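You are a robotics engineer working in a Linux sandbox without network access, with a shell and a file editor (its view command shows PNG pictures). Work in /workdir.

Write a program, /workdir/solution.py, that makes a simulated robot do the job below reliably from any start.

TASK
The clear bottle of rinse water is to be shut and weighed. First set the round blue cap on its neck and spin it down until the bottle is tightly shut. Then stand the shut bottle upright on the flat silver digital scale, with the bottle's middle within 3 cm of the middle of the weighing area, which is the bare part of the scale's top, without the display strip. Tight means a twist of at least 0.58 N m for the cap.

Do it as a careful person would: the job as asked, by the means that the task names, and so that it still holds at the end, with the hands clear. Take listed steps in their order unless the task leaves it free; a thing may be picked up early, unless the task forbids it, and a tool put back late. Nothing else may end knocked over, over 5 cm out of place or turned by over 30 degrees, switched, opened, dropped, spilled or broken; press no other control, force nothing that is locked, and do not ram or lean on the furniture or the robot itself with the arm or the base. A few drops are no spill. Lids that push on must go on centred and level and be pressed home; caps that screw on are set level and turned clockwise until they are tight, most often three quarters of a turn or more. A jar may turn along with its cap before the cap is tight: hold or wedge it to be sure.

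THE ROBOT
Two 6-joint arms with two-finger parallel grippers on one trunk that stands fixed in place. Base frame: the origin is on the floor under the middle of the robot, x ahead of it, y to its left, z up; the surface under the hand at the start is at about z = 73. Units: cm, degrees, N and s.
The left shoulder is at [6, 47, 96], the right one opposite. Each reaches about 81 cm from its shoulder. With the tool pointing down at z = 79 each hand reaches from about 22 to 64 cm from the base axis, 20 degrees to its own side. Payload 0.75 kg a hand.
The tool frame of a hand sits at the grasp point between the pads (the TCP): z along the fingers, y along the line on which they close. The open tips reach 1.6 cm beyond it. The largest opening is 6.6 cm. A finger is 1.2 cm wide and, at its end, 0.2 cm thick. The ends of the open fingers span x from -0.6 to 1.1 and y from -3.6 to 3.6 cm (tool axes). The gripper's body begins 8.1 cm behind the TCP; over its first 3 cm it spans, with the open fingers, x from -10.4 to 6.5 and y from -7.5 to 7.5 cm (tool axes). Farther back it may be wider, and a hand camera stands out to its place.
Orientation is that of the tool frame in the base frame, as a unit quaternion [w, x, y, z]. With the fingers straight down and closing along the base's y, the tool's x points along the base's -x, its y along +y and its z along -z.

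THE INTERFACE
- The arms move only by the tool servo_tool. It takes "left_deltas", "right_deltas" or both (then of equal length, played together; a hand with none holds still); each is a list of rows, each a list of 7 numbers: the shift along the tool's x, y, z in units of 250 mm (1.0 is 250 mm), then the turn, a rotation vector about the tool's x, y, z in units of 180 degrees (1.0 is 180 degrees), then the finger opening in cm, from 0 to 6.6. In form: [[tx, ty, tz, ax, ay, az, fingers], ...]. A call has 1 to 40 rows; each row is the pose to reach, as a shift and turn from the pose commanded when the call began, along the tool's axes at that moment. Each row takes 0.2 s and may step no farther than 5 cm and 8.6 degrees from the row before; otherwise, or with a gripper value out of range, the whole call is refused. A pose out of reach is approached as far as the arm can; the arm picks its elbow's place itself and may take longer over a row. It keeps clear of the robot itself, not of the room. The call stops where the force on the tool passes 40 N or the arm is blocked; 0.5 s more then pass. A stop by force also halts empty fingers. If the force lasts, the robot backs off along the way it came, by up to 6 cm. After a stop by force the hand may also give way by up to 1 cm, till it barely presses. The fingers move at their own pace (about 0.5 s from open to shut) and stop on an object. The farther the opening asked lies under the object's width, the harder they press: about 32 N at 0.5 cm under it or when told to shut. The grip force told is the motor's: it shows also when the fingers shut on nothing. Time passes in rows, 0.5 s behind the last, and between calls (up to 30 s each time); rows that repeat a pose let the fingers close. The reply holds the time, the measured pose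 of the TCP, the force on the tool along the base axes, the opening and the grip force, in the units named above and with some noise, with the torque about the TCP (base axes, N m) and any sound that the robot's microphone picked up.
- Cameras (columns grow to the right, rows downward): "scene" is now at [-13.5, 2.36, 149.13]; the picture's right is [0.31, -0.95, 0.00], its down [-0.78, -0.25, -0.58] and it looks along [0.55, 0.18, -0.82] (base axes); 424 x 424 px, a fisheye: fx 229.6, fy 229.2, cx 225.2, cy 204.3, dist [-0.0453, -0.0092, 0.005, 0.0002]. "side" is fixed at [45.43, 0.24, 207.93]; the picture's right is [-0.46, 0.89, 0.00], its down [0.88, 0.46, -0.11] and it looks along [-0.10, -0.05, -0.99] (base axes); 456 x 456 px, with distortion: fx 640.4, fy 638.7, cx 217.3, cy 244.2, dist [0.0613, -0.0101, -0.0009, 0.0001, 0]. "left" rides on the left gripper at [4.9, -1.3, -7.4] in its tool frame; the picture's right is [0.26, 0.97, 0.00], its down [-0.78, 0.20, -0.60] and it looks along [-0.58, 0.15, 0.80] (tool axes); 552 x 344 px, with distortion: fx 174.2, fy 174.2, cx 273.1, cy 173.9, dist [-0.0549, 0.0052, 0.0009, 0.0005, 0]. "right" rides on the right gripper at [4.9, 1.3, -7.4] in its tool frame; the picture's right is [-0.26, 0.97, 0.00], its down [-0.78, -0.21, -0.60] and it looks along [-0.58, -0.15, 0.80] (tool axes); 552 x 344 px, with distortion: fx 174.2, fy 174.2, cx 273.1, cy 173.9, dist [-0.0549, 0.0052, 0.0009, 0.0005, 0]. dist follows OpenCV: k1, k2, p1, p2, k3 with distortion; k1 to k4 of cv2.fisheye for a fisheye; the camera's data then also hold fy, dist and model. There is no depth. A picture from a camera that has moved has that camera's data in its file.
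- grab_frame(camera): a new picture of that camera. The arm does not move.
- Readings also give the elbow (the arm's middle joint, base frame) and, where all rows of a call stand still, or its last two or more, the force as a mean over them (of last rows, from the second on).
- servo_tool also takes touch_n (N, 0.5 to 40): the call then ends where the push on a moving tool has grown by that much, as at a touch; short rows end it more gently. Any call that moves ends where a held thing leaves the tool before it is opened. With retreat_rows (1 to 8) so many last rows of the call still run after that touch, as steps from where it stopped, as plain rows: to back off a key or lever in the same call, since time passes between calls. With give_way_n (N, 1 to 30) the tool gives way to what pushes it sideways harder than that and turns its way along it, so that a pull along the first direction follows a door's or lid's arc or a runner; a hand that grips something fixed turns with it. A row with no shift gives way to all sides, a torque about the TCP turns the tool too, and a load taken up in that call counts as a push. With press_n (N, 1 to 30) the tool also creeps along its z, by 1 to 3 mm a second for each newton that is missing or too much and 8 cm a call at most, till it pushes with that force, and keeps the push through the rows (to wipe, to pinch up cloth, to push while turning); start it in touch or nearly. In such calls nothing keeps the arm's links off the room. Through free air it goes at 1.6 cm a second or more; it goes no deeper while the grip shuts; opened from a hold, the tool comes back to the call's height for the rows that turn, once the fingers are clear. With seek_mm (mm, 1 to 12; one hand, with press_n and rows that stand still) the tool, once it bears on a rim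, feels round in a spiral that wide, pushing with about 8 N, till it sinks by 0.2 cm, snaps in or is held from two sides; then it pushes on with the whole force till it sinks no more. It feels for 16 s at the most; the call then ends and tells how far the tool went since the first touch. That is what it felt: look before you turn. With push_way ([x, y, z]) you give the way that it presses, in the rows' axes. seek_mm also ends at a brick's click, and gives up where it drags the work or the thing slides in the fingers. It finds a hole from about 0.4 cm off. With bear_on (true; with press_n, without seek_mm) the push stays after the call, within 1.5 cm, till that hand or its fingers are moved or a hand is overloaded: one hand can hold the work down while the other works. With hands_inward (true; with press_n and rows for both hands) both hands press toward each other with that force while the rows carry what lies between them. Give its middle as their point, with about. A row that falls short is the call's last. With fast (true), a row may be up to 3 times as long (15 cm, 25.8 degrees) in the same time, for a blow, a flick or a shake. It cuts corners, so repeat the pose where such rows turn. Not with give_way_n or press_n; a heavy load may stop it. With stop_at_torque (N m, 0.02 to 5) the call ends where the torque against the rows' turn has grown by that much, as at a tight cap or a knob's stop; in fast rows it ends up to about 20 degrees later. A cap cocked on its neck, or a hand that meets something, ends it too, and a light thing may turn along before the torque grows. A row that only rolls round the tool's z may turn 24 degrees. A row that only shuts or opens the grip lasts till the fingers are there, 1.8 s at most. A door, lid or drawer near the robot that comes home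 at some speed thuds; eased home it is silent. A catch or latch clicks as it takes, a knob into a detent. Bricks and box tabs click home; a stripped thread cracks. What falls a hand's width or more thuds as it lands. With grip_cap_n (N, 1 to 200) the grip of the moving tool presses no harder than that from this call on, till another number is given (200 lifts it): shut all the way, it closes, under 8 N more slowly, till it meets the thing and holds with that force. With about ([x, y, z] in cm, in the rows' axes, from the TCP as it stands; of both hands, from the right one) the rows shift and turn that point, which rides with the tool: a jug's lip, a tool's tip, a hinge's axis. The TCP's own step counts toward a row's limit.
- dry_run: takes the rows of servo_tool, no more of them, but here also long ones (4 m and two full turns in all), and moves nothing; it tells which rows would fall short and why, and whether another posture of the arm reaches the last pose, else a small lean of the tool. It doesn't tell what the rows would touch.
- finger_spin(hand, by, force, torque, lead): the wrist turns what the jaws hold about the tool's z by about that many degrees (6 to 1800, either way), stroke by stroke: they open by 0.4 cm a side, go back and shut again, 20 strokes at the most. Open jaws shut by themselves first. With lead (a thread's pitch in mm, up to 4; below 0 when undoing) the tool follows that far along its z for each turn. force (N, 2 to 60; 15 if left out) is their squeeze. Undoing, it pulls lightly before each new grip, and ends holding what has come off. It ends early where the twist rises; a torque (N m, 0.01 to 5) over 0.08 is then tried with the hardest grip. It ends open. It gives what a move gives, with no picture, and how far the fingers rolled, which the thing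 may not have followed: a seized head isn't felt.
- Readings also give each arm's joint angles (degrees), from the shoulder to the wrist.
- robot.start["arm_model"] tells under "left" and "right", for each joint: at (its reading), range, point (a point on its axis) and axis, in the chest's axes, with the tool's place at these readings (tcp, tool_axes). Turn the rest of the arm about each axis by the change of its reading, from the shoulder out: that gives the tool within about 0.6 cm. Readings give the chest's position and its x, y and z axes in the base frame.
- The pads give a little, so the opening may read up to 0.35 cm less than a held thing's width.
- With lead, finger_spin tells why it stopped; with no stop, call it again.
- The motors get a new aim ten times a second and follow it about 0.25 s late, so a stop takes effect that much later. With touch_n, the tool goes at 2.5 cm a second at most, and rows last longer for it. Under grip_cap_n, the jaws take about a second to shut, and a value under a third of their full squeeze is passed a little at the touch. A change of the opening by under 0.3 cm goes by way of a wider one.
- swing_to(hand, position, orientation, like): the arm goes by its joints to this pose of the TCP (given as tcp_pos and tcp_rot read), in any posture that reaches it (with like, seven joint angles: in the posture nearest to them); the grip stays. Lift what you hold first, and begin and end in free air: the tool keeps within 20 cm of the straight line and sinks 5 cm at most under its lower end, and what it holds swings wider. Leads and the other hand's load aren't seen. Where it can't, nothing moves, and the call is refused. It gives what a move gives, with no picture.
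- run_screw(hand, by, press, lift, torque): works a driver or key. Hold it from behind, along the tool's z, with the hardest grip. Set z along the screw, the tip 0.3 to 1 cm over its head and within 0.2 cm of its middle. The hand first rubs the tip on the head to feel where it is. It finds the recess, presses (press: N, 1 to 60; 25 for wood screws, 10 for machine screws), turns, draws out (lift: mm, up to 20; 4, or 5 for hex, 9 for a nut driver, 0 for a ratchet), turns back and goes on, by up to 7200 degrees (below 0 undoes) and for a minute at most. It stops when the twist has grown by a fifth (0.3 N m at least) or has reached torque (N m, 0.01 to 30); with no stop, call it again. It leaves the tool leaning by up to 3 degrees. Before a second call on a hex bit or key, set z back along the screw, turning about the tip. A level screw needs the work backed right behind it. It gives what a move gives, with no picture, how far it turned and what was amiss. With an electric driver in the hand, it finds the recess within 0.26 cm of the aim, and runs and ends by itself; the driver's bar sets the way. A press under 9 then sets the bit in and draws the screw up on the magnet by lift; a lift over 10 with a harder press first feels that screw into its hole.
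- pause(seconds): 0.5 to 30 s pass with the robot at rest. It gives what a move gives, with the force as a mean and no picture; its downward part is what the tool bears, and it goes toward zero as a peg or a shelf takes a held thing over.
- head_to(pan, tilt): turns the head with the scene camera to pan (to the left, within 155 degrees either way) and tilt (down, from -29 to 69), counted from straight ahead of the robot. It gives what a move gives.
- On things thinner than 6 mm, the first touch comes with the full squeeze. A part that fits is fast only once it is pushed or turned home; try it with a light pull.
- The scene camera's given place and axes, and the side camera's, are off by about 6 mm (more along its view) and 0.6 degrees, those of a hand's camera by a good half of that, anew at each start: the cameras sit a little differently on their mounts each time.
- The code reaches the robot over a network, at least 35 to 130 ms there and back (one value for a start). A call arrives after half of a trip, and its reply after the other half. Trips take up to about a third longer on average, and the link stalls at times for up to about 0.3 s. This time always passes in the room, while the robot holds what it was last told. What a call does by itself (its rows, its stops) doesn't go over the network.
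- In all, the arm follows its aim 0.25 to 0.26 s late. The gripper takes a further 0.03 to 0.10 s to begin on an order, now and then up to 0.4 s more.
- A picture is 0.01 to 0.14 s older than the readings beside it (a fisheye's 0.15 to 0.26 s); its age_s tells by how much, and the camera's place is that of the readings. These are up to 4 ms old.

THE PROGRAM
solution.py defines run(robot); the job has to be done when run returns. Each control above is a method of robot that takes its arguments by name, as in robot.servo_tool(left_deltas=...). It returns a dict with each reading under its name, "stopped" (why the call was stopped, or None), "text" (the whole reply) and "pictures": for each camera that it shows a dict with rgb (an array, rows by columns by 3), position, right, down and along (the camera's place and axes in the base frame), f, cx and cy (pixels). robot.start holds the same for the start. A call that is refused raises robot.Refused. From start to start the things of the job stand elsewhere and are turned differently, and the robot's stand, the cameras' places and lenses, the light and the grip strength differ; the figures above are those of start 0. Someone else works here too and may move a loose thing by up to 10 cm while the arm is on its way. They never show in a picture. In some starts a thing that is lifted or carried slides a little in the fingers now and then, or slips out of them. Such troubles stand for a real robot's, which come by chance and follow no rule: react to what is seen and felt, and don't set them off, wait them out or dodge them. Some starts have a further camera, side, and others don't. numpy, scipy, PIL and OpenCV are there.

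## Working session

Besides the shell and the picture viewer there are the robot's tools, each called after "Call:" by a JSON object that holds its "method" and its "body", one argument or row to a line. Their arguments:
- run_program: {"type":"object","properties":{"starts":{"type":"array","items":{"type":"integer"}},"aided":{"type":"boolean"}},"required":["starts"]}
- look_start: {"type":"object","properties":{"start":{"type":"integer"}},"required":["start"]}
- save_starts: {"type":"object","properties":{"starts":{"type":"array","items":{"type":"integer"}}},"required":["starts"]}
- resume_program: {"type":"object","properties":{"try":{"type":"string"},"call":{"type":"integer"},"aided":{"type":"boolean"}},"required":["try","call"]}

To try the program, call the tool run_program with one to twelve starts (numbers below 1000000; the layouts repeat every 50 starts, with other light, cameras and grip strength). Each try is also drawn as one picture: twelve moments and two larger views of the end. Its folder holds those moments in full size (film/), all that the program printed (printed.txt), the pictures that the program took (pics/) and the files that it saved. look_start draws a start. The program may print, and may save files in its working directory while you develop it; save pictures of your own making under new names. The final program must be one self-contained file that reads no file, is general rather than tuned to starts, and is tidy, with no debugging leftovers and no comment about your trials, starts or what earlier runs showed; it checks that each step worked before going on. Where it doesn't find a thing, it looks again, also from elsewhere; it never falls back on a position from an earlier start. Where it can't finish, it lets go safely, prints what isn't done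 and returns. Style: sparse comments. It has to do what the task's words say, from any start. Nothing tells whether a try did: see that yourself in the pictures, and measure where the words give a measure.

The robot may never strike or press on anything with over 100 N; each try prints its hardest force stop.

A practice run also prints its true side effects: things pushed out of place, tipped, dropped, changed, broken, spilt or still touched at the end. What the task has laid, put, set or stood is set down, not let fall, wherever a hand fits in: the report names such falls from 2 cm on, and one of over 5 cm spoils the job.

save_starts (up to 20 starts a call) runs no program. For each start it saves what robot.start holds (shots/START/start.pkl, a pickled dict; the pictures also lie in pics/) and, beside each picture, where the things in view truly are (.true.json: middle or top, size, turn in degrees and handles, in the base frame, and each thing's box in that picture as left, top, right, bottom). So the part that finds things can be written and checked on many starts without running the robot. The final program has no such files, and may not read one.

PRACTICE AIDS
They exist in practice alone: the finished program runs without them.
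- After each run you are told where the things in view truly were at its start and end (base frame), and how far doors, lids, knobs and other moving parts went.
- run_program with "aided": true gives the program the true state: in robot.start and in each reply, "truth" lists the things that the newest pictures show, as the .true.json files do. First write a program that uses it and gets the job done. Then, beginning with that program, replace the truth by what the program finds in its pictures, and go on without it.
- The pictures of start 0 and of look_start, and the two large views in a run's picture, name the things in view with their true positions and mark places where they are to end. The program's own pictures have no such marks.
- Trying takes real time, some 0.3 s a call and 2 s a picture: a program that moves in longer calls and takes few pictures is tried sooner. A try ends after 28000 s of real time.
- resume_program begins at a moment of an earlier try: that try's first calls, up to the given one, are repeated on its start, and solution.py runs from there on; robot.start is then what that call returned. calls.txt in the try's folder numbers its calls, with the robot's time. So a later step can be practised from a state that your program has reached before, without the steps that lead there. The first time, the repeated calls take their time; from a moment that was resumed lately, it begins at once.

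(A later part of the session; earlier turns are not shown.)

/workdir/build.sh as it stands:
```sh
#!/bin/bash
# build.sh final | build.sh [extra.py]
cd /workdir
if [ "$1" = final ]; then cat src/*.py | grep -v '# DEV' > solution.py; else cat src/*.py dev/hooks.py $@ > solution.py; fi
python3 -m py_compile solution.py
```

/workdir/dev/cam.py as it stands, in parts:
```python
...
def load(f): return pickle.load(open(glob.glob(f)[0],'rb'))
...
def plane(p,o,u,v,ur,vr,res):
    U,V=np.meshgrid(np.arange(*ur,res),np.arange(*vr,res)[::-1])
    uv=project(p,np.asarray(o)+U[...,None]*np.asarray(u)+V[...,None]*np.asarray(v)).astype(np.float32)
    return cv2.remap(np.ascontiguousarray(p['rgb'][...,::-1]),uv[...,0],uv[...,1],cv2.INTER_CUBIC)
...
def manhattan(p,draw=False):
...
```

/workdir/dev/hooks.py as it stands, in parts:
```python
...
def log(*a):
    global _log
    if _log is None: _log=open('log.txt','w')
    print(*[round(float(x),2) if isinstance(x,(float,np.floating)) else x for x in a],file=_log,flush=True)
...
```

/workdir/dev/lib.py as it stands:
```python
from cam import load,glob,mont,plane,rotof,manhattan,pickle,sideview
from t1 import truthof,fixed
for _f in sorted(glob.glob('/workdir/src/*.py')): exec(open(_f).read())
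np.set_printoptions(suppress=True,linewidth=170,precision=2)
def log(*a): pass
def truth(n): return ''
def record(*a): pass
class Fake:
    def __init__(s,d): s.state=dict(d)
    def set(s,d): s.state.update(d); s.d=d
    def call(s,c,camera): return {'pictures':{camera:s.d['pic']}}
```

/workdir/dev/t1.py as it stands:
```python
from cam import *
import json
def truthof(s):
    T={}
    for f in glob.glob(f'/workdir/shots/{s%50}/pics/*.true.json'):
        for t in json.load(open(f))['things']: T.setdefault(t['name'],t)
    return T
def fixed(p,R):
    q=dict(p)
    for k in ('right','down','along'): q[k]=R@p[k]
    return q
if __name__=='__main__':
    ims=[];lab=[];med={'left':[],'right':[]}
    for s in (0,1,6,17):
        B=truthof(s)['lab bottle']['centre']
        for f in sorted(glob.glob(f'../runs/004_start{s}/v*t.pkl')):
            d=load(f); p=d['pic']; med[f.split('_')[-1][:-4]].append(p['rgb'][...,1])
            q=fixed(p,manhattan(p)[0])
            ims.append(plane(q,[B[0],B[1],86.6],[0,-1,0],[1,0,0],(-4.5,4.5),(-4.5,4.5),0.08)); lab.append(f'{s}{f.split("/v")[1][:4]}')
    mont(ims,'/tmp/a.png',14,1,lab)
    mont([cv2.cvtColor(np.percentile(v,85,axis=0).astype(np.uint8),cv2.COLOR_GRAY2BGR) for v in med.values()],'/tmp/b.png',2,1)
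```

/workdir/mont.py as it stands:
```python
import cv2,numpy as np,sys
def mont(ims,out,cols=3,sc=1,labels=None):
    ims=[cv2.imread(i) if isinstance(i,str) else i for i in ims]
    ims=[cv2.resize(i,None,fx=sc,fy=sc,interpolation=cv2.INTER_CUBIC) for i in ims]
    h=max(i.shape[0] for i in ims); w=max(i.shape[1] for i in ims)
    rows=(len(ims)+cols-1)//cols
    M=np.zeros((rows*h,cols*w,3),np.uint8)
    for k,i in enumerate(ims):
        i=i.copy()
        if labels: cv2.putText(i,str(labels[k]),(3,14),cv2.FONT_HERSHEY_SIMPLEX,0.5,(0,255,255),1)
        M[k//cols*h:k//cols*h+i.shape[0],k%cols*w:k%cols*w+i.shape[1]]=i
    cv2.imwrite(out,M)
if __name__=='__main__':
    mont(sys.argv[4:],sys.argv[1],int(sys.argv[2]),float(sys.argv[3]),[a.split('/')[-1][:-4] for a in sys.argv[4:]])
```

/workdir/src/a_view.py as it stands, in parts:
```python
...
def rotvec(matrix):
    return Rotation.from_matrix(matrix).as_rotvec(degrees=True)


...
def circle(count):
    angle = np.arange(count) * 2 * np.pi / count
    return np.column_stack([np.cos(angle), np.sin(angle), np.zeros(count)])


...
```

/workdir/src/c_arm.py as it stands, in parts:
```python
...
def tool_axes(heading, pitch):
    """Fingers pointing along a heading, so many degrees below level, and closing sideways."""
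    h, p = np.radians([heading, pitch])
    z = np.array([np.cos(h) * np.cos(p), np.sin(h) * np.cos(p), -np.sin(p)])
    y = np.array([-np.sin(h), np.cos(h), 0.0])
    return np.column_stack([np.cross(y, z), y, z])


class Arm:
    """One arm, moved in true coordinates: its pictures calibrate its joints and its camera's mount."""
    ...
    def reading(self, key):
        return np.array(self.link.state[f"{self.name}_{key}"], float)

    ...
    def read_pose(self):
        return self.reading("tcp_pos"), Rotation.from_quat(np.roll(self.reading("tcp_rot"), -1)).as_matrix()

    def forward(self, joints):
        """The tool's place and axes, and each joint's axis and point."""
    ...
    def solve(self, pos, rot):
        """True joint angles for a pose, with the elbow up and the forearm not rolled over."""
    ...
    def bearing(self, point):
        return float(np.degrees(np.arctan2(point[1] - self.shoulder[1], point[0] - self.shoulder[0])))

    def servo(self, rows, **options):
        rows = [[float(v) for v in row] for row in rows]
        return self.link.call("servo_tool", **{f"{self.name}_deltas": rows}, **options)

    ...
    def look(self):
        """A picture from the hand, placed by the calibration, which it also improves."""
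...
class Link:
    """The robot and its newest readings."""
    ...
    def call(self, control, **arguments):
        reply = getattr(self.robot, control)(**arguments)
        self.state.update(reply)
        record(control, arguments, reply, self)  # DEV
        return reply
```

Call:
{"method": "run_program", "body": {
  "starts": [0],
  "aided": true
}}

```text
start 0: the program ran to its end; ended at 87 s after 90 calls; force stops 0; side effects: water bottle is still touched; water bottle/cap is still touched; picture: runs/006_start0/film.png
truly, at the start (base frame, cm): lab bottle middle [45.5, -5.5, 79.8], turned -32.0 degrees; digital scale pan top [49.3, -24.2, 74.8], turned -90.0 degrees; cap middle [44.0, 13.0, 74.3], turned -90.0 degrees; digital scale tare button middle [38.9, -29.7, 74.9], slid to -0.0 (shut 0.0, open 0.2); digital scale middle [47.5, -24.2, 73.9], turned -90.0 degrees; glass tube middle [65.0, -14.0, 78.8], turned -90.0 degrees; hex key middle [64.0, 6.8, 73.2], turned -70.0 degrees; glass tube middle [65.0, -6.8, 78.8], turned -90.0 degrees; blue tube stand middle [65.0, -14.2, 75.5], turned -90.0 degrees; reject pot middle [66.5, -38.2, 77.3], turned -90.0 degrees; glass tube middle [80.5, -23.5, 95.5], turned -90.0 degrees; glass tube middle [80.5, -26.3, 95.5], turned -90.0 degrees; glass tube middle [80.5, -20.7, 95.5], turned -90.0 degrees; glass tube middle [80.5, -29.2, 95.5], turned -90.0 degrees; glass tube middle [80.5, -17.8, 95.5], turned -90.0 degrees; glass tube middle [80.5, -32.0, 95.5], turned -90.0 degrees
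truly, at the end (base frame, cm): lab bottle middle [41.1, 4.6, 79.8], turned -19.0 degrees; digital scale pan top [49.3, -24.2, 74.8], turned -90.0 degrees; cap middle [40.9, 3.8, 87.9], turned -120.0 degrees; hex key middle [64.0, 6.8, 73.2], turned -70.0 degrees; glass tube middle [65.0, -6.8, 78.8], turned -90.0 degrees; glass tube middle [65.0, -14.0, 78.8], turned -90.0 degrees; digital scale middle [47.5, -24.2, 73.9], turned -90.0 degrees; blue tube stand middle [65.0, -14.2, 75.5], turned -90.0 degrees; digital scale tare button middle [38.9, -29.7, 74.9], slid to -0.0 (shut 0.0, open 0.2); lint-free wipe middle [67.5, 28.7, 73.1], its own corners [[60.2, 36.6, 73.1], [59.8, 21.9, 73.2], [74.5, 21.1, 73.1], [74.9, 35.8, 73.1]], 100% lying open; glass tube middle [80.3, 4.5, 101.0], turned -90.0 degrees; glass tube middle [80.3, 7.4, 101.0], turned -90.0 degrees; glass tube middle [80.3, -1.1, 101.0], turned -90.0 degrees; glass tube middle [80.3, 10.2, 101.0], turned -90.0 degrees; glass tube middle [80.3, -4.0, 101.0], turned -90.0 degrees; glass tube middle [80.3, -6.8, 101.0], turned -90.0 degrees
truly, parts that move: digital scale tare button slides from 0 (shut) to 2 (open) mm: -0 at the start, -0 to -0 on the way, -0 at the end; middle left machine door turns from 0 (shut) to 100 (open) degrees: 0 at the start, 0 to 0 on the way, 0 at the end; far left machine door turns from 0 (shut) to 100 (open) degrees: 0 at the start, 0 to 0 on the way, 0 at the end
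```

```bash
cd /workdir; tail -n 52 runs/006_start0/log.txt | cut -c1-260; python3 mont.py /tmp/a.png 3 1 $(ls runs/006_start0/pics/*t.png | tail -n 12 | sed -n '1p;11p;12p' )
```

```text
move right [40.37  4.97 82.9 ] err [ 0.07 -0.02 -0.13] [-0.18 -0.14  0.07] 3
#49 pic right T[44.2, 25.6, 80.2] y-90.0 t2 T[40.8, 4.5, 79.8] y-21.0 t0
  #50 t50.8  r  [40.51  5.07 83.22] j6 -5.0 F [-2.4, -3.7, 3.1] Mz -0.08 w 5.72 31.3 
#51 pic right T[44.2, 25.6, 80.2] y-90.0 t2 T[40.8, 4.6, 79.8] y-19.0 t0
  #52 t53.7 pause r {'seconds': 2} [40.64  5.05 83.27] j6 -5.0 F [-3.4, -4.9, 4.2] Mz -0.02 w 5.65 28.8 
#53 pic right T[44.2, 25.6, 80.3] y-90.0 t2 T[40.9, 4.6, 79.8] y-19.0 t0
#54 pic side T[44.2, 25.6, 80.3] y-90.0 t2 T[40.9, 4.6, 79.8] y-19.0 t0
  #55 t55.8  l  [43.76 25.65 95.05] j6 38.5 F [-0.8, -0.1, -8.6] Mz -0.01 w 4.47 31.7 
move left [44.03 25.46 96.  ] err [-0.27  0.18 -0.95] [0.51 0.95 0.03] 1
  #56 t58.5  l  [42.95  4.2  97.97] j6 38.0 F [-19.8, 23.8, -8.6] Mz -0.02 w 4.47 31.3 
  #57 t59.5  l  [42.68  4.36 95.16] j6 38.0 F [14.7, -15.6, 6.5] Mz 0.05 w 4.47 31.8 
move left [42.66  4.28 96.  ] err [ 0.02  0.07 -0.84] [ 0.83  0.36 -0.08] 2
#58 pic left T[42.9, 4.4, 94.4] y-110.0 t1 T[40.9, 4.7, 79.8] y-19.0 t0
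note left rim raw [40.91  4.71 86.36] now [40.89  4.73 86.46] [40.86  4.73 86.6 ] T[40.9, 4.7, 79.8] y-19.0 t0 [ 0.01  0.15 -0.2  -0.14  0.08  1.34] [ 0.03  0.03  0.08 -0.06  0.05  0.02]
held [-0.06  0.05  0.78] 1.0
  #59 t63.1  l  [41.68  7.01 91.81] j6 116.3 F [20.6, -23.2, 2.3] Mz -0.02 w 4.47 32.3 
  #60 t64.2  l  [41.63  7.23 92.93] j6 117.0 F [20.1, -22.3, 2.4] Mz -0.05 w 4.47 32.2 
move left [41.72  7.07 93.  ] err [-0.09  0.16 -0.07] [-0.04 -0.05  0.22] 2
#61 pic left T[41.7, 7.5, 92.1] y-30.0 t0 T[40.9, 4.7, 79.8] y-19.0 t0
note left rim raw [40.9   4.5  86.48] now [40.74  4.55 86.52] [40.74  4.53 86.6 ] T[40.9, 4.7, 79.8] y-19.0 t0 [ 0.1  -0.23  0.4  -0.1  -0.28  1.37] [ 0.02  0.02  0.08 -0.15  0.14 -0.03]
held [0.02 0.04 0.76] 1.0
  #62 t65.8  l  [40.87  4.66 93.23] j6 119.5 F [-17.4, 21.8, -6.0] Mz -0.03 w 4.47 31.8 
  #63 t66.7  l  [40.83  4.48 91.15] j6 119.2 F [-17.9, 21.0, -4.2] Mz 0.03 w 4.47 31.9 
move left [40.79  4.54 91.16] err [ 0.05 -0.06 -0.  ] [-0.09 -0.05 -0.09] 2
  #64 t68.1  l  [40.84  4.38 89.71] j6 119.1 F [3.9, -5.5, 5.8] Mz -0.02 w 4.47 32.1 
  #65 t68.9  l  [40.72  4.52 89.02] j6 119.1 F [5.8, -6.3, 5.6] Mz -0.01 w 4.47 31.9 
  #66 t69.7  l  [40.64  4.6  88.94] j6 119.4 F [-12.3, 16.4, -1.5] Mz -0.02 w 4.47 32.0 
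  #67 t70.5  l  [40.79  4.62 89.28] j6 119.4 F [-18.4, 21.4, -3.4] Mz 0.04 w 4.47 32.0 
move left [40.79  4.54 89.26] err [0.01 0.08 0.03] [ 0.32 -0.05  0.06] 4
#68 pic left T[40.9, 4.9, 88.4] y-30.0 t0 T[40.9, 4.7, 79.8] y-19.0 t0
  #69 t71.9  l  [40.86  4.55 89.11] j6 119.4 F [-3.5, 6.3, 3.9] Mz 0.03 w 4.47 32.4 
#70 pic left T[41.0, 4.8, 88.2] y-30.0 t0 T[40.9, 4.7, 79.8] y-19.0 t0
  #71 t73.2  l  [40.97  4.42 88.83] j6 119.4 F [2.8, -3.9, 8.0] Mz 0.0 w 4.47 32.0 
#72 pic left T[41.1, 4.7, 87.9] y-30.0 t0 T[40.9, 4.7, 79.8] y-19.0 t0
  #73 t74.5  l  [40.99  4.39 88.83] j6 119.4 F [11.4, -14.0, 17.5] Mz -0.03 w 4.47 32.0 
#74 pic left T[41.1, 4.7, 87.9] y-30.0 t0 T[40.9, 4.7, 79.8] y-19.0 t0
  #75 t75.8  l  [41.06  4.35 88.86] j6 119.4 F [10.6, -12.0, 21.5] Mz 0.03 w 4.47 31.6 
#76 pic left T[41.2, 4.6, 87.9] y-30.0 t1 T[41.0, 4.6, 79.8] y-19.0 t0
  #77 t77.7  l  [41.11  4.31 88.87] j6 119.4 F [7.9, -9.9, 21.7] Mz 0.0 w 4.47 31.8 
#78 pic left T[41.2, 4.6, 87.9] y-30.0 t1 T[41.0, 4.6, 79.8] y-19.0 t0
  #79 t79.8  l {'press_n': 6} [41.1   4.31 88.88] j6 119.4 F [-3.1, 4.8, 13.4] Mz -0.01 w 4.47 31.9 
#80 pic left T[41.3, 4.6, 87.9] y-30.0 t1 T[41.0, 4.6, 79.8] y-19.0 t0
  #81 t81.4  l {'press_n': 6, 'stop_at_torque': 0.4} [40.69  3.97 88.84] j6 97.7 F [6.2, -12.8, 18.0] Mz 0.16 w 4.47 31.5 
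#82 pic left T[40.9, 4.2, 87.9] y-52.0 t1 T[41.0, 4.6, 79.8] y-19.0 t0
  #83 t83.0  l {'press_n': 6, 'stop_at_torque': 0.4} [40.65  4.01 88.85] j6 75.1 F [-1.4, -1.8, 10.6] Mz 0.08 w 4.47 31.9 
#84 pic left T[40.9, 4.2, 87.9] y-75.0 t1 T[41.1, 4.6, 79.8] y-19.0 t0
  #85 t84.5  l {'press_n': 6, 'stop_at_torque': 0.4} [40.61  3.97 88.84] j6 52.8 F [-3.5, -0.3, 13.6] Mz 0.13 w 4.47 32.1 
#86 pic left T[40.9, 4.0, 87.9] y-97.0 t1 T[41.1, 4.6, 79.8] y-19.0 t0
  #87 t86.1  l {'press_n': 6, 'stop_at_torque': 0.4} [40.58  3.87 88.8 ] j6 30.1 F [3.5, -8.5, 13.7] Mz 0.13 w 4.47 31.6 
#88 pic left T[40.9, 3.8, 87.9] y-120.0 t1 T[41.1, 4.6, 79.8] y-19.0 t0
#89 pic right T[40.9, 3.8, 87.9] y-120.0 t1 T[41.1, 4.6, 79.8] y-19.0 t0
#90 pic side T[40.9, 3.8, 87.9] y-120.0 t1 T[41.1, 4.6, 79.8] y-19.0 t0
```

View /tmp/a.png

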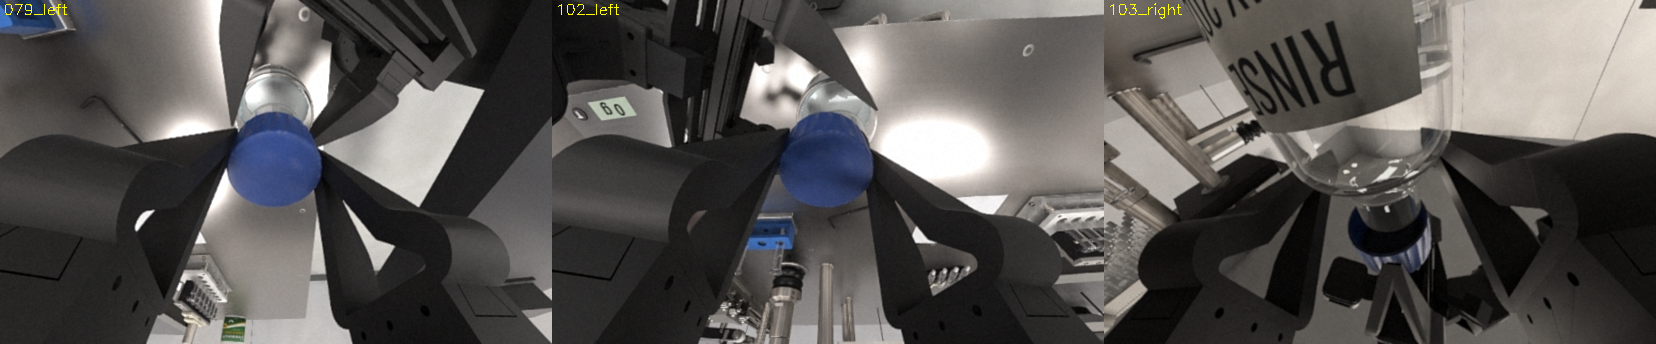

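```bash
cd /workdir; cat > dev/e4.py <<'E'
def run(robot):
    link=Link(robot); log('arm_model' in robot.start)
    def S(rows,**k): link.call('servo_tool',left_deltas=rows,**k); link.call('grab_frame',camera='right'); log('   read',link.state['left_tcp_pos'],link.state['left_joint angles'][6],link.state['right_torque'][2],link.state['right_opening'])
    S([[0]*7]*10,press_n=8,seek_mm=5)
    for i in range(5):
        S([[0,0,0,0,0,k*7.5/180,0] for k in range(1,4)],press_n=5,stop_at_torque=.4)
    S([[0]*6+[6]]); S([[0,0,0,0,0,-k*20/180,6] for k in range(1,4)])
    for i in range(2):
        link.call('finger_spin',hand='left',by=400,force=20,torque=0.7,lead=3); link.call('grab_frame',camera='right'); log('   read',link.state['left_tcp_pos'],link.state['left_joint angles'][6])
E
./build.sh dev/e4.py
```

```text
(no output)
```

Call:
{"method": "resume_program", "body": {
  "try": "runs/006_start0",
  "call": 72,
  "aided": true
}}

```text
start 0: the program ran to its end; ended at 142 s after 20 calls; force stops 0; side effects: none; picture: runs/007_start0/film.png
truly, at the start (base frame, cm): lab bottle middle [45.5, -5.5, 79.8], turned -32.0 degrees; digital scale pan top [49.3, -24.2, 74.8], turned -90.0 degrees; cap middle [44.0, 13.0, 74.3], turned -90.0 degrees; digital scale tare button middle [38.9, -29.7, 74.9], slid to -0.0 (shut 0.0, open 0.2); digital scale middle [47.5, -24.2, 73.9], turned -90.0 degrees; glass tube middle [65.0, -14.0, 78.8], turned -90.0 degrees; hex key middle [64.0, 6.8, 73.2], turned -70.0 degrees; glass tube middle [65.0, -6.8, 78.8], turned -90.0 degrees; blue tube stand middle [65.0, -14.2, 75.5], turned -90.0 degrees; reject pot middle [66.5, -38.2, 77.3], turned -90.0 degrees; glass tube middle [80.5, -23.5, 95.5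], turned -90.0 degrees; glass tube middle [80.5, -26.3, 95.5], turned -90.0 degrees; glass tube middle [80.5, -20.7, 95.5], turned -90.0 degrees; glass tube middle [80.5, -29.2, 95.5], turned -90.0 degrees; glass tube middle [80.5, -17.8, 95.5], turned -90.0 degrees; glass tube middle [80.5, -32.0, 95.5], turned -90.0 degrees
truly, at the end (base frame, cm): lab bottle middle [40.9, 4.2, 79.8], turned -28.0 degrees; digital scale pan top [49.3, -24.2, 74.8], turned -90.0 degrees; cap middle [40.9, 4.2, 86.0], turned 56.0 degrees; hex key middle [64.0, 6.8, 73.2], turned -70.0 degrees; glass tube middle [65.0, -6.8, 78.8], turned -90.0 degrees; glass tube middle [65.0, -14.0, 78.8], turned -90.0 degrees; digital scale middle [47.5, -24.2, 73.9], turned -90.0 degrees; blue tube stand middle [65.0, -14.2, 75.5], turned -90.0 degrees; lint-free wipe middle [67.5, 28.7, 73.1], its own corners [[60.2, 36.6, 73.1], [59.8, 21.9, 73.2], [74.5, 21.1, 73.1], [74.9, 35.8, 73.1]], 100% lying open; glass tube middle [80.3, 4.5, 101.0], turned -90.0 degrees; glass tube middle [80.3, 1.7, 101.0], turned -90.0 degrees; glass tube middle [80.3, 7.4, 101.0], turned -90.0 degrees; glass tube middle [80.3, -1.1, 101.0], turned -90.0 degrees; glass tube middle [80.3, 10.2, 101.0], turned -90.0 degrees; glass tube middle [80.3, -4.0, 101.0], turned -90.0 degrees; glass tube middle [80.3, -6.8, 101.0], turned -90.0 degrees
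truly, parts that move: digital scale tare button slides from 0 (shut) to 2 (open) mm: -0 at the start, -0 to -0 on the way, -0 at the end; middle left machine door turns from 0 (shut) to 100 (open) degrees: 0 at the start, 0 to 0 on the way, 0 at the end; far left machine door turns from 0 (shut) to 100 (open) degrees: 0 at the start, 0 to 0 on the way, 0 at the end
```

```bash
cd /workdir; cat runs/007*/log.txt | cut -c1-460
```

```text
True
  #1 t81.6  l {'press_n': 8, 'seek_mm': 5} F [-7.9, 9.9, -3.3] Mz 0.02 w 4.45 31.6 stopped in row 10 (left hand): it sank and bears again, or is held from two sides; the commanded pose is now the measured one the left tool went since the first touch: [-0.02, 0.01, -1.58] stopped in row 10 (left hand): it sank and bears again, or is held from two sides; the commanded pose is now the measured one
#2 pic right T[41.1, 4.7, 86.3] y-31.0 t0 T[41.1, 4.7, 79.8] y-19.0 t0
   read [41.01, 4.46, 87.24] 119.2 -0.01 5.22
  #3 t82.9  l {'press_n': 5, 'stop_at_torque': 0.4} F [3.5, -3.0, 8.3] Mz 0.05 w 4.45 31.8 
#4 pic right T[41.2, 4.6, 86.3] y-53.0 t0 T[41.2, 4.6, 79.8] y-19.0 t0
   read [41.02, 4.46, 87.2] 97.1 0.01 5.15
  #5 t84.2  l {'press_n': 5, 'stop_at_torque': 0.4} F [4.6, -5.6, 9.2] Mz 0.1 w 4.45 32.1 
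#6 pic right T[41.3, 4.6, 86.3] y-75.0 t0 T[41.3, 4.6, 79.8] y-19.0 t0
   read [41.05, 4.49, 87.17] 74.6 0.03 5.12
  #7 t85.5  l {'press_n': 5, 'stop_at_torque': 0.4} F [-3.1, 3.9, 7.8] Mz 0.12 w 4.45 32.2 
#8 pic right T[41.4, 4.5, 86.3] y-98.0 t0 T[41.4, 4.5, 79.8] y-19.0 t0
   read [41.1, 4.51, 87.16] 52.3 -0.03 5.1
  #9 t86.8  l {'press_n': 5, 'stop_at_torque': 0.4} F [-4.2, 5.7, 7.4] Mz 0.1 w 4.45 31.6 
#10 pic right T[41.5, 4.4, 86.3] y-120.0 t0 T[41.5, 4.5, 79.8] y-19.0 t0
   read [41.23, 4.53, 87.14] 30.0 -0.02 5.1
  #11 t88.2  l {'press_n': 5, 'stop_at_torque': 0.4} F [2.8, 0.2, 11.5] Mz 0.06 w 4.45 31.8 
#12 pic right T[41.6, 4.4, 86.2] y-143.0 t1 T[41.6, 4.4, 79.8] y-19.0 t1
   read [41.36, 4.55, 87.08] 7.3 -0.15 5.08
  #13 t90.2  l  F [3.3, -3.4, 0.4] Mz 0.03 w 5.95 0.1 
#14 pic right T[41.6, 4.4, 86.2] y-143.0 t0 T[41.6, 4.4, 79.8] y-19.0 t0
   read [41.34, 4.56, 87.08] 7.2 0.09 5.0
  #15 t91.5  l  F [3.3, -4.6, 4.8] Mz -0.02 w 5.95 0.0 
#16 pic right T[41.6, 4.5, 86.2] y-143.0 t0 T[41.6, 4.4, 79.8] y-19.0 t0
   read [41.19, 4.33, 86.61] 66.0 0.08 4.97
  #17 t110.0 finger_spin l {'hand': 'left', 'by': 400, 'force': 20, 'torque': 0.7, 'lead': 3} F [-5.8, 7.4, -1.8] Mz 0.11 w 5.62 0.0 the arm was blocked (hand on the other arm); the commanded pose is now the measured one stops so far: 1 stopped: the arm was blocked (hand on the other arm); the commanded pose is now the measured one fingers rolled: 101.0 strokes: 2
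#18 pic right T[41.0, 4.3, 86.1] y82.0 t0 T[41.0, 4.3, 79.8] y-23.0 t0
   read [40.88, 4.22, 86.47] -64.0
  #19 t142.1 finger_spin l {'hand': 'left', 'by': 400, 'force': 20, 'torque': 0.7, 'lead': 3} F [-4.8, 7.7, -2.3] Mz -1.26 w 5.75 0.0 the arm was blocked (hand on the other arm); the commanded pose is now the measured one stops so far: 2 stopped: the arm was blocked (hand on the other arm); the commanded pose is now the measured one fingers rolled: 6.0 strokes: 1
#20 pic right T[40.9, 4.2, 86.0] y56.0 t0 T[40.9, 4.2, 79.8] y-28.0 t0
   read [40.67, 4.05, 87.58] -91.7
```

```bash
cd /workdir; cat > dev/e5.py <<'E'
def run(robot):
    link=Link(robot); L,R=Arm(link,'left'),Arm(link,'right'); link.arms={'left':L,'right':R}; out={}
    for A,P in ((L,[38,14,99]),(R,[42,-12,99])):
        ap,aR=A.read_pose(); rec=out[A.name]=[]
        def go(p,Q):
            nonlocal ap,aR
            w=(p-ap)@aR; s=rotvec(aR.T@Q); n=int(max(1,np.ceil(np.linalg.norm(w)/2),np.ceil(np.linalg.norm(s)/6)))
            A.servo([[*(w*t/n/25),*(s*t/n/180),6.6] for t in range(1,n+1)]); ap,aR=p,Q
            rec.append([link.state['t'],*A.solve(p,Q),*A.solve(*A.read_pose()),*A.reading('force')])
        P=np.array(P,float); Q=tool_axes(A.bearing(P),80); go(P,Q); q=A.solve(P,Q)
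        for d in [3,0,0,0]+[.3]*3+[-.3]*12+[-3,0,0,0,0,0,0]+[.3]*12+[0]*4:
            q=q+d*np.array([1,1,-1,1,1,1]); go(*A.forward(q)[:2])
    pickle.dump(out,open('lag.pkl','wb'))
E
./build.sh dev/e5.py
```

```text
(no output)
```

Call:
{"method": "run_program", "body": {
  "starts": [5,17,14],
  "aided": true
}}

```text
start 5: the program ran to its end; ended at 74 s after 86 calls; force stops 0; side effects: none; picture: runs/008_start5/film.png
truly, at the start (base frame, cm): lab bottle middle [38.9, -6.1, 79.8], turned -13.0 degrees; digital scale pan top [49.3, -28.9, 74.8], turned -90.0 degrees; cap middle [44.0, 13.0, 74.3], turned -90.0 degrees; digital scale tare button middle [38.9, -34.4, 74.9], slid to -0.0 (shut 0.0, open 0.2); digital scale middle [47.5, -28.9, 73.9], turned -90.0 degrees; hex key middle [64.0, 2.1, 73.2], turned -70.0 degrees; glass tube middle [65.0, -18.7, 78.8], turned -90.0 degrees; glass tube middle [65.0, -11.5, 78.8], turned -90.0 degrees; blue tube stand middle [65.0, -18.9, 75.5], turned -90.0 degrees
truly, at the end (base frame, cm): lab bottle middle [38.9, -6.1, 79.8], turned -13.0 degrees; digital scale pan top [49.3, -28.9, 74.8], turned -90.0 degrees; cap middle [44.0, 13.0, 74.3], turned -90.0 degrees; glass tube middle [65.0, -11.5, 78.8], turned -90.0 degrees; digital scale middle [47.5, -28.9, 73.9], turned -90.0 degrees; glass tube middle [65.0, -18.7, 78.8], turned -90.0 degrees; digital scale tare button middle [38.9, -34.4, 74.9], slid to -0.0 (shut 0.0, open 0.2); blue tube stand middle [65.0, -18.9, 75.5], turned -90.0 degrees; hex key middle [64.0, 2.1, 73.2], turned -70.0 degrees; glass tube middle [80.3, -6.8, 101.0], turned -90.0 degrees; glass tube middle [80.5, -15.0, 95.5], turned -90.0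 degrees; glass tube middle [80.3, -4.0, 101.0], turned -90.0 degrees; glass tube middle [80.5, -17.8, 95.5], turned -90.0 degrees; glass tube middle [80.3, -1.2, 101.0], turned -90.0 degrees; glass tube middle [80.5, -20.7, 95.5], turned -90.0 degrees; glass tube middle [80.3, 1.7, 101.0], turned -90.0 degrees
truly, parts that move: digital scale tare button slides from 0 (shut) to 2 (open) mm: -0 at the start, -0 to -0 on the way, -0 at the end

start 17: the program ran to its end; ended at 71 s after 86 calls; force stops 0; side effects: none; picture: runs/008_start17/film.png
truly, at the start (base frame, cm): lab bottle middle [40.3, -0.2, 79.8], turned 30.0 degrees; digital scale pan top [55.3, -21.0, 74.8], turned -90.0 degrees; cap middle [44.0, 13.0, 74.3], turned -90.0 degrees; digital scale tare button middle [44.9, -26.5, 74.9], slid to -0.0 (shut 0.0, open 0.2); digital scale middle [53.5, -21.0, 73.9], turned -90.0 degrees; glass tube middle [71.0, -10.8, 78.8], turned -90.0 degrees
truly, at the end (base frame, cm): lab bottle middle [40.3, -0.2, 79.8], turned 30.0 degrees; digital scale pan top [55.3, -21.0, 74.8], turned -90.0 degrees; cap middle [44.0, 13.0, 74.3], turned -90.0 degrees; digital scale tare button middle [44.9, -26.5, 74.9], slid to -0.0 (shut 0.0, open 0.2); digital scale middle [53.5, -21.0, 73.9], turned -90.0 degrees; glass tube middle [71.0, -10.8, 78.8], turned -90.0 degrees; glass tube middle [71.0, -3.6, 78.8], turned -90.0 degrees; blue tube stand middle [71.0, -11.0, 75.5], turned -90.0 degrees; glass tube middle [80.3, -6.8, 101.0], turned -90.0 degrees; glass tube middle [80.3, -4.0, 101.0], turned -90.0 degrees; glass tube middle [80.5, -17.8, 95.5], turned -90.0 degrees; glass tube middle [80.3, -1.2, 101.0], turned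 -90.0 degrees; glass tube middle [80.5, -20.7, 95.5], turned -90.0 degrees; glass tube middle [80.3, 1.7, 101.0], turned -90.0 degrees; glass tube middle [80.5, -23.5, 95.5], turned -90.0 degrees; hex key middle [70.0, 10.0, 73.2], turned -70.0 degrees
truly, parts that move: digital scale tare button slides from 0 (shut) to 2 (open) mm: -0 at the start, -0 to -0 on the way, -0 at the end

start 14: the program ran to its end; ended at 76 s after 86 calls; force stops 0; side effects: none; picture: runs/008_start14/film.png
truly, at the start (base frame, cm): lab bottle middle [41.0, 2.7, 79.8], turned 177.0 degrees; digital scale pan top [49.3, -26.4, 74.8], turned -90.0 degrees; cap middle [44.0, 13.0, 74.3], turned -90.0 degrees; hex key middle [64.0, 4.6, 73.2], turned -70.0 degrees; digital scale tare button middle [38.9, -31.9, 74.9], slid to -0.0 (shut 0.0, open 0.2); glass tube middle [65.0, -9.0, 78.8], turned -90.0 degrees; digital scale middle [47.5, -26.4, 73.9], turned -90.0 degrees; glass tube middle [65.0, -16.2, 78.8], turned -90.0 degrees
truly, at the end (base frame, cm): lab bottle middle [41.0, 2.7, 79.8], turned 177.0 degrees; digital scale pan top [49.3, -26.4, 74.8], turned -90.0 degrees; cap middle [44.0, 13.0, 74.3], turned -90.0 degrees; digital scale middle [47.5, -26.4, 73.9], turned -90.0 degrees; glass tube middle [65.0, -9.0, 78.8], turned -90.0 degrees; glass tube middle [65.0, -16.2, 78.8], turned -90.0 degrees; digital scale tare button middle [38.9, -31.9, 74.9], slid to -0.0 (shut 0.0, open 0.2); blue tube stand middle [65.0, -16.4, 75.5], turned -90.0 degrees; hex key middle [64.0, 4.6, 73.2], turned -70.0 degrees; glass tube middle [80.3, -6.8, 101.0], turned -90.0 degrees; glass tube middle [80.3, -4.0, 101.0], turned -90.0 degrees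; glass tube middle [80.5, -17.8, 95.5], turned -90.0 degrees; glass tube middle [80.5, -20.7, 95.5], turned -90.0 degrees; glass tube middle [80.3, -1.2, 101.0], turned -90.0 degrees; glass tube middle [80.5, -23.5, 95.5], turned -90.0 degrees; glass tube middle [80.3, 1.7, 101.0], turned -90.0 degrees
truly, parts that move: digital scale tare button slides from 0 (shut) to 2 (open) mm: -0 at the start, -0 to -0 on the way, -0 at the end
```

```bash
cd /workdir/dev; python3 -c "
from lib import *
ims=[]
for j in range(6):
    im=np.full((300,520,3),255,np.uint8)
    for y in np.arange(-2,2.1,.5): cv2.line(im,(0,int(150-y*70)),(520,int(150-y*70)),(0,0,0) if y==0 else (210,210,210))
    k=0
    for f in sorted(glob.glob('../runs/008*/lag.pkl')):
        for h,r in load(f).items():
            r=np.array(r); lag=r[:,1+j]-r[:,7+j]
            cv2.polylines(im,[np.c_[np.arange(len(lag))*12,150-lag*70].astype(np.int32)],False,[(255,0,0),(255,160,0),(0,0,255),(0,160,255),(0,130,0),(0,230,0)][k],1,cv2.LINE_AA); k+=1
    ims.append(im)
mont(ims,'/tmp/a.png',3)"
```

```text
(no output)
```

View /tmp/a.png

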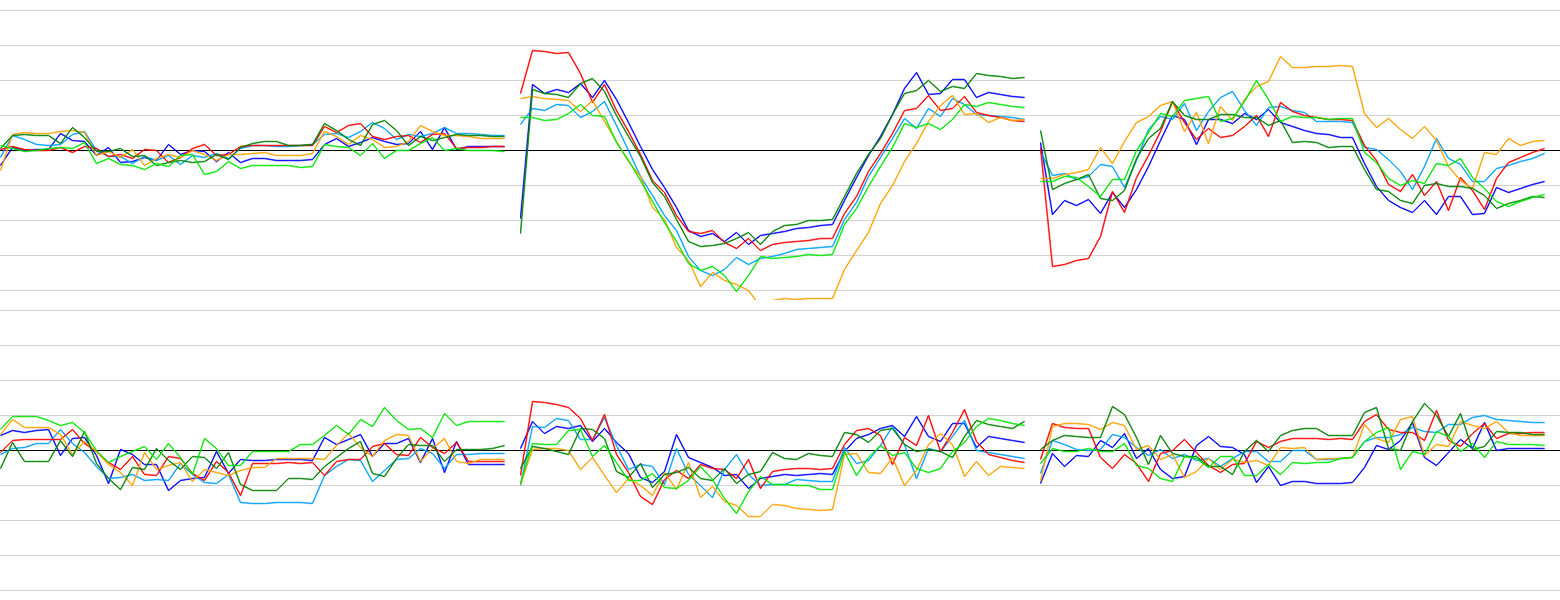

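```bash
cd /workdir/dev; cat > t6.py <<'E'
from lib import *
ims=[]
for s in (0,2,7,12):
    p=load(f'../shots/{s}/start.pkl')['pictures']['scene']; p=fixed(p,manhattan(p)[0])
    ims.append(plane(p,[0,0,74.8],[0,-1,0],[1,0,0],(-35,55),(15,75),0.22))
acc=[]
for s in (0,1,6,18):
    S=np.array(truthof(s)['digital scale']['centre'])
    k=Fake(load(f'../runs/004_start{s}/start.pkl')); A=Arm(k,'right')
    for n in (17,20,25,3): k.set(load(f'../runs/004_start{s}/v{n:02d}*')); v=A.look()
    p=dict(k.d['pic'],position=v.pos,right=v.rot[:,0],down=v.rot[:,1],along=v.rot[:,2])
    im=plane(p,[S[0],S[1],74.8],[1,0,0],[0,1,0],(-14,14),(-11,11),0.07)
    P=lambda x,y:(int((x+14)/.07),int((11-y)/.07))
    for x in range(-11,12): 
        for y in range(-8,9,2): cv2.circle(im,P(x,y),1,(0,0,255) if x%5 else (255,0,0),-1)
    ims.append(im)
mont(ims,'/tmp/a.png',4)
E
python3 t6.py
```

```text
(no output)
```

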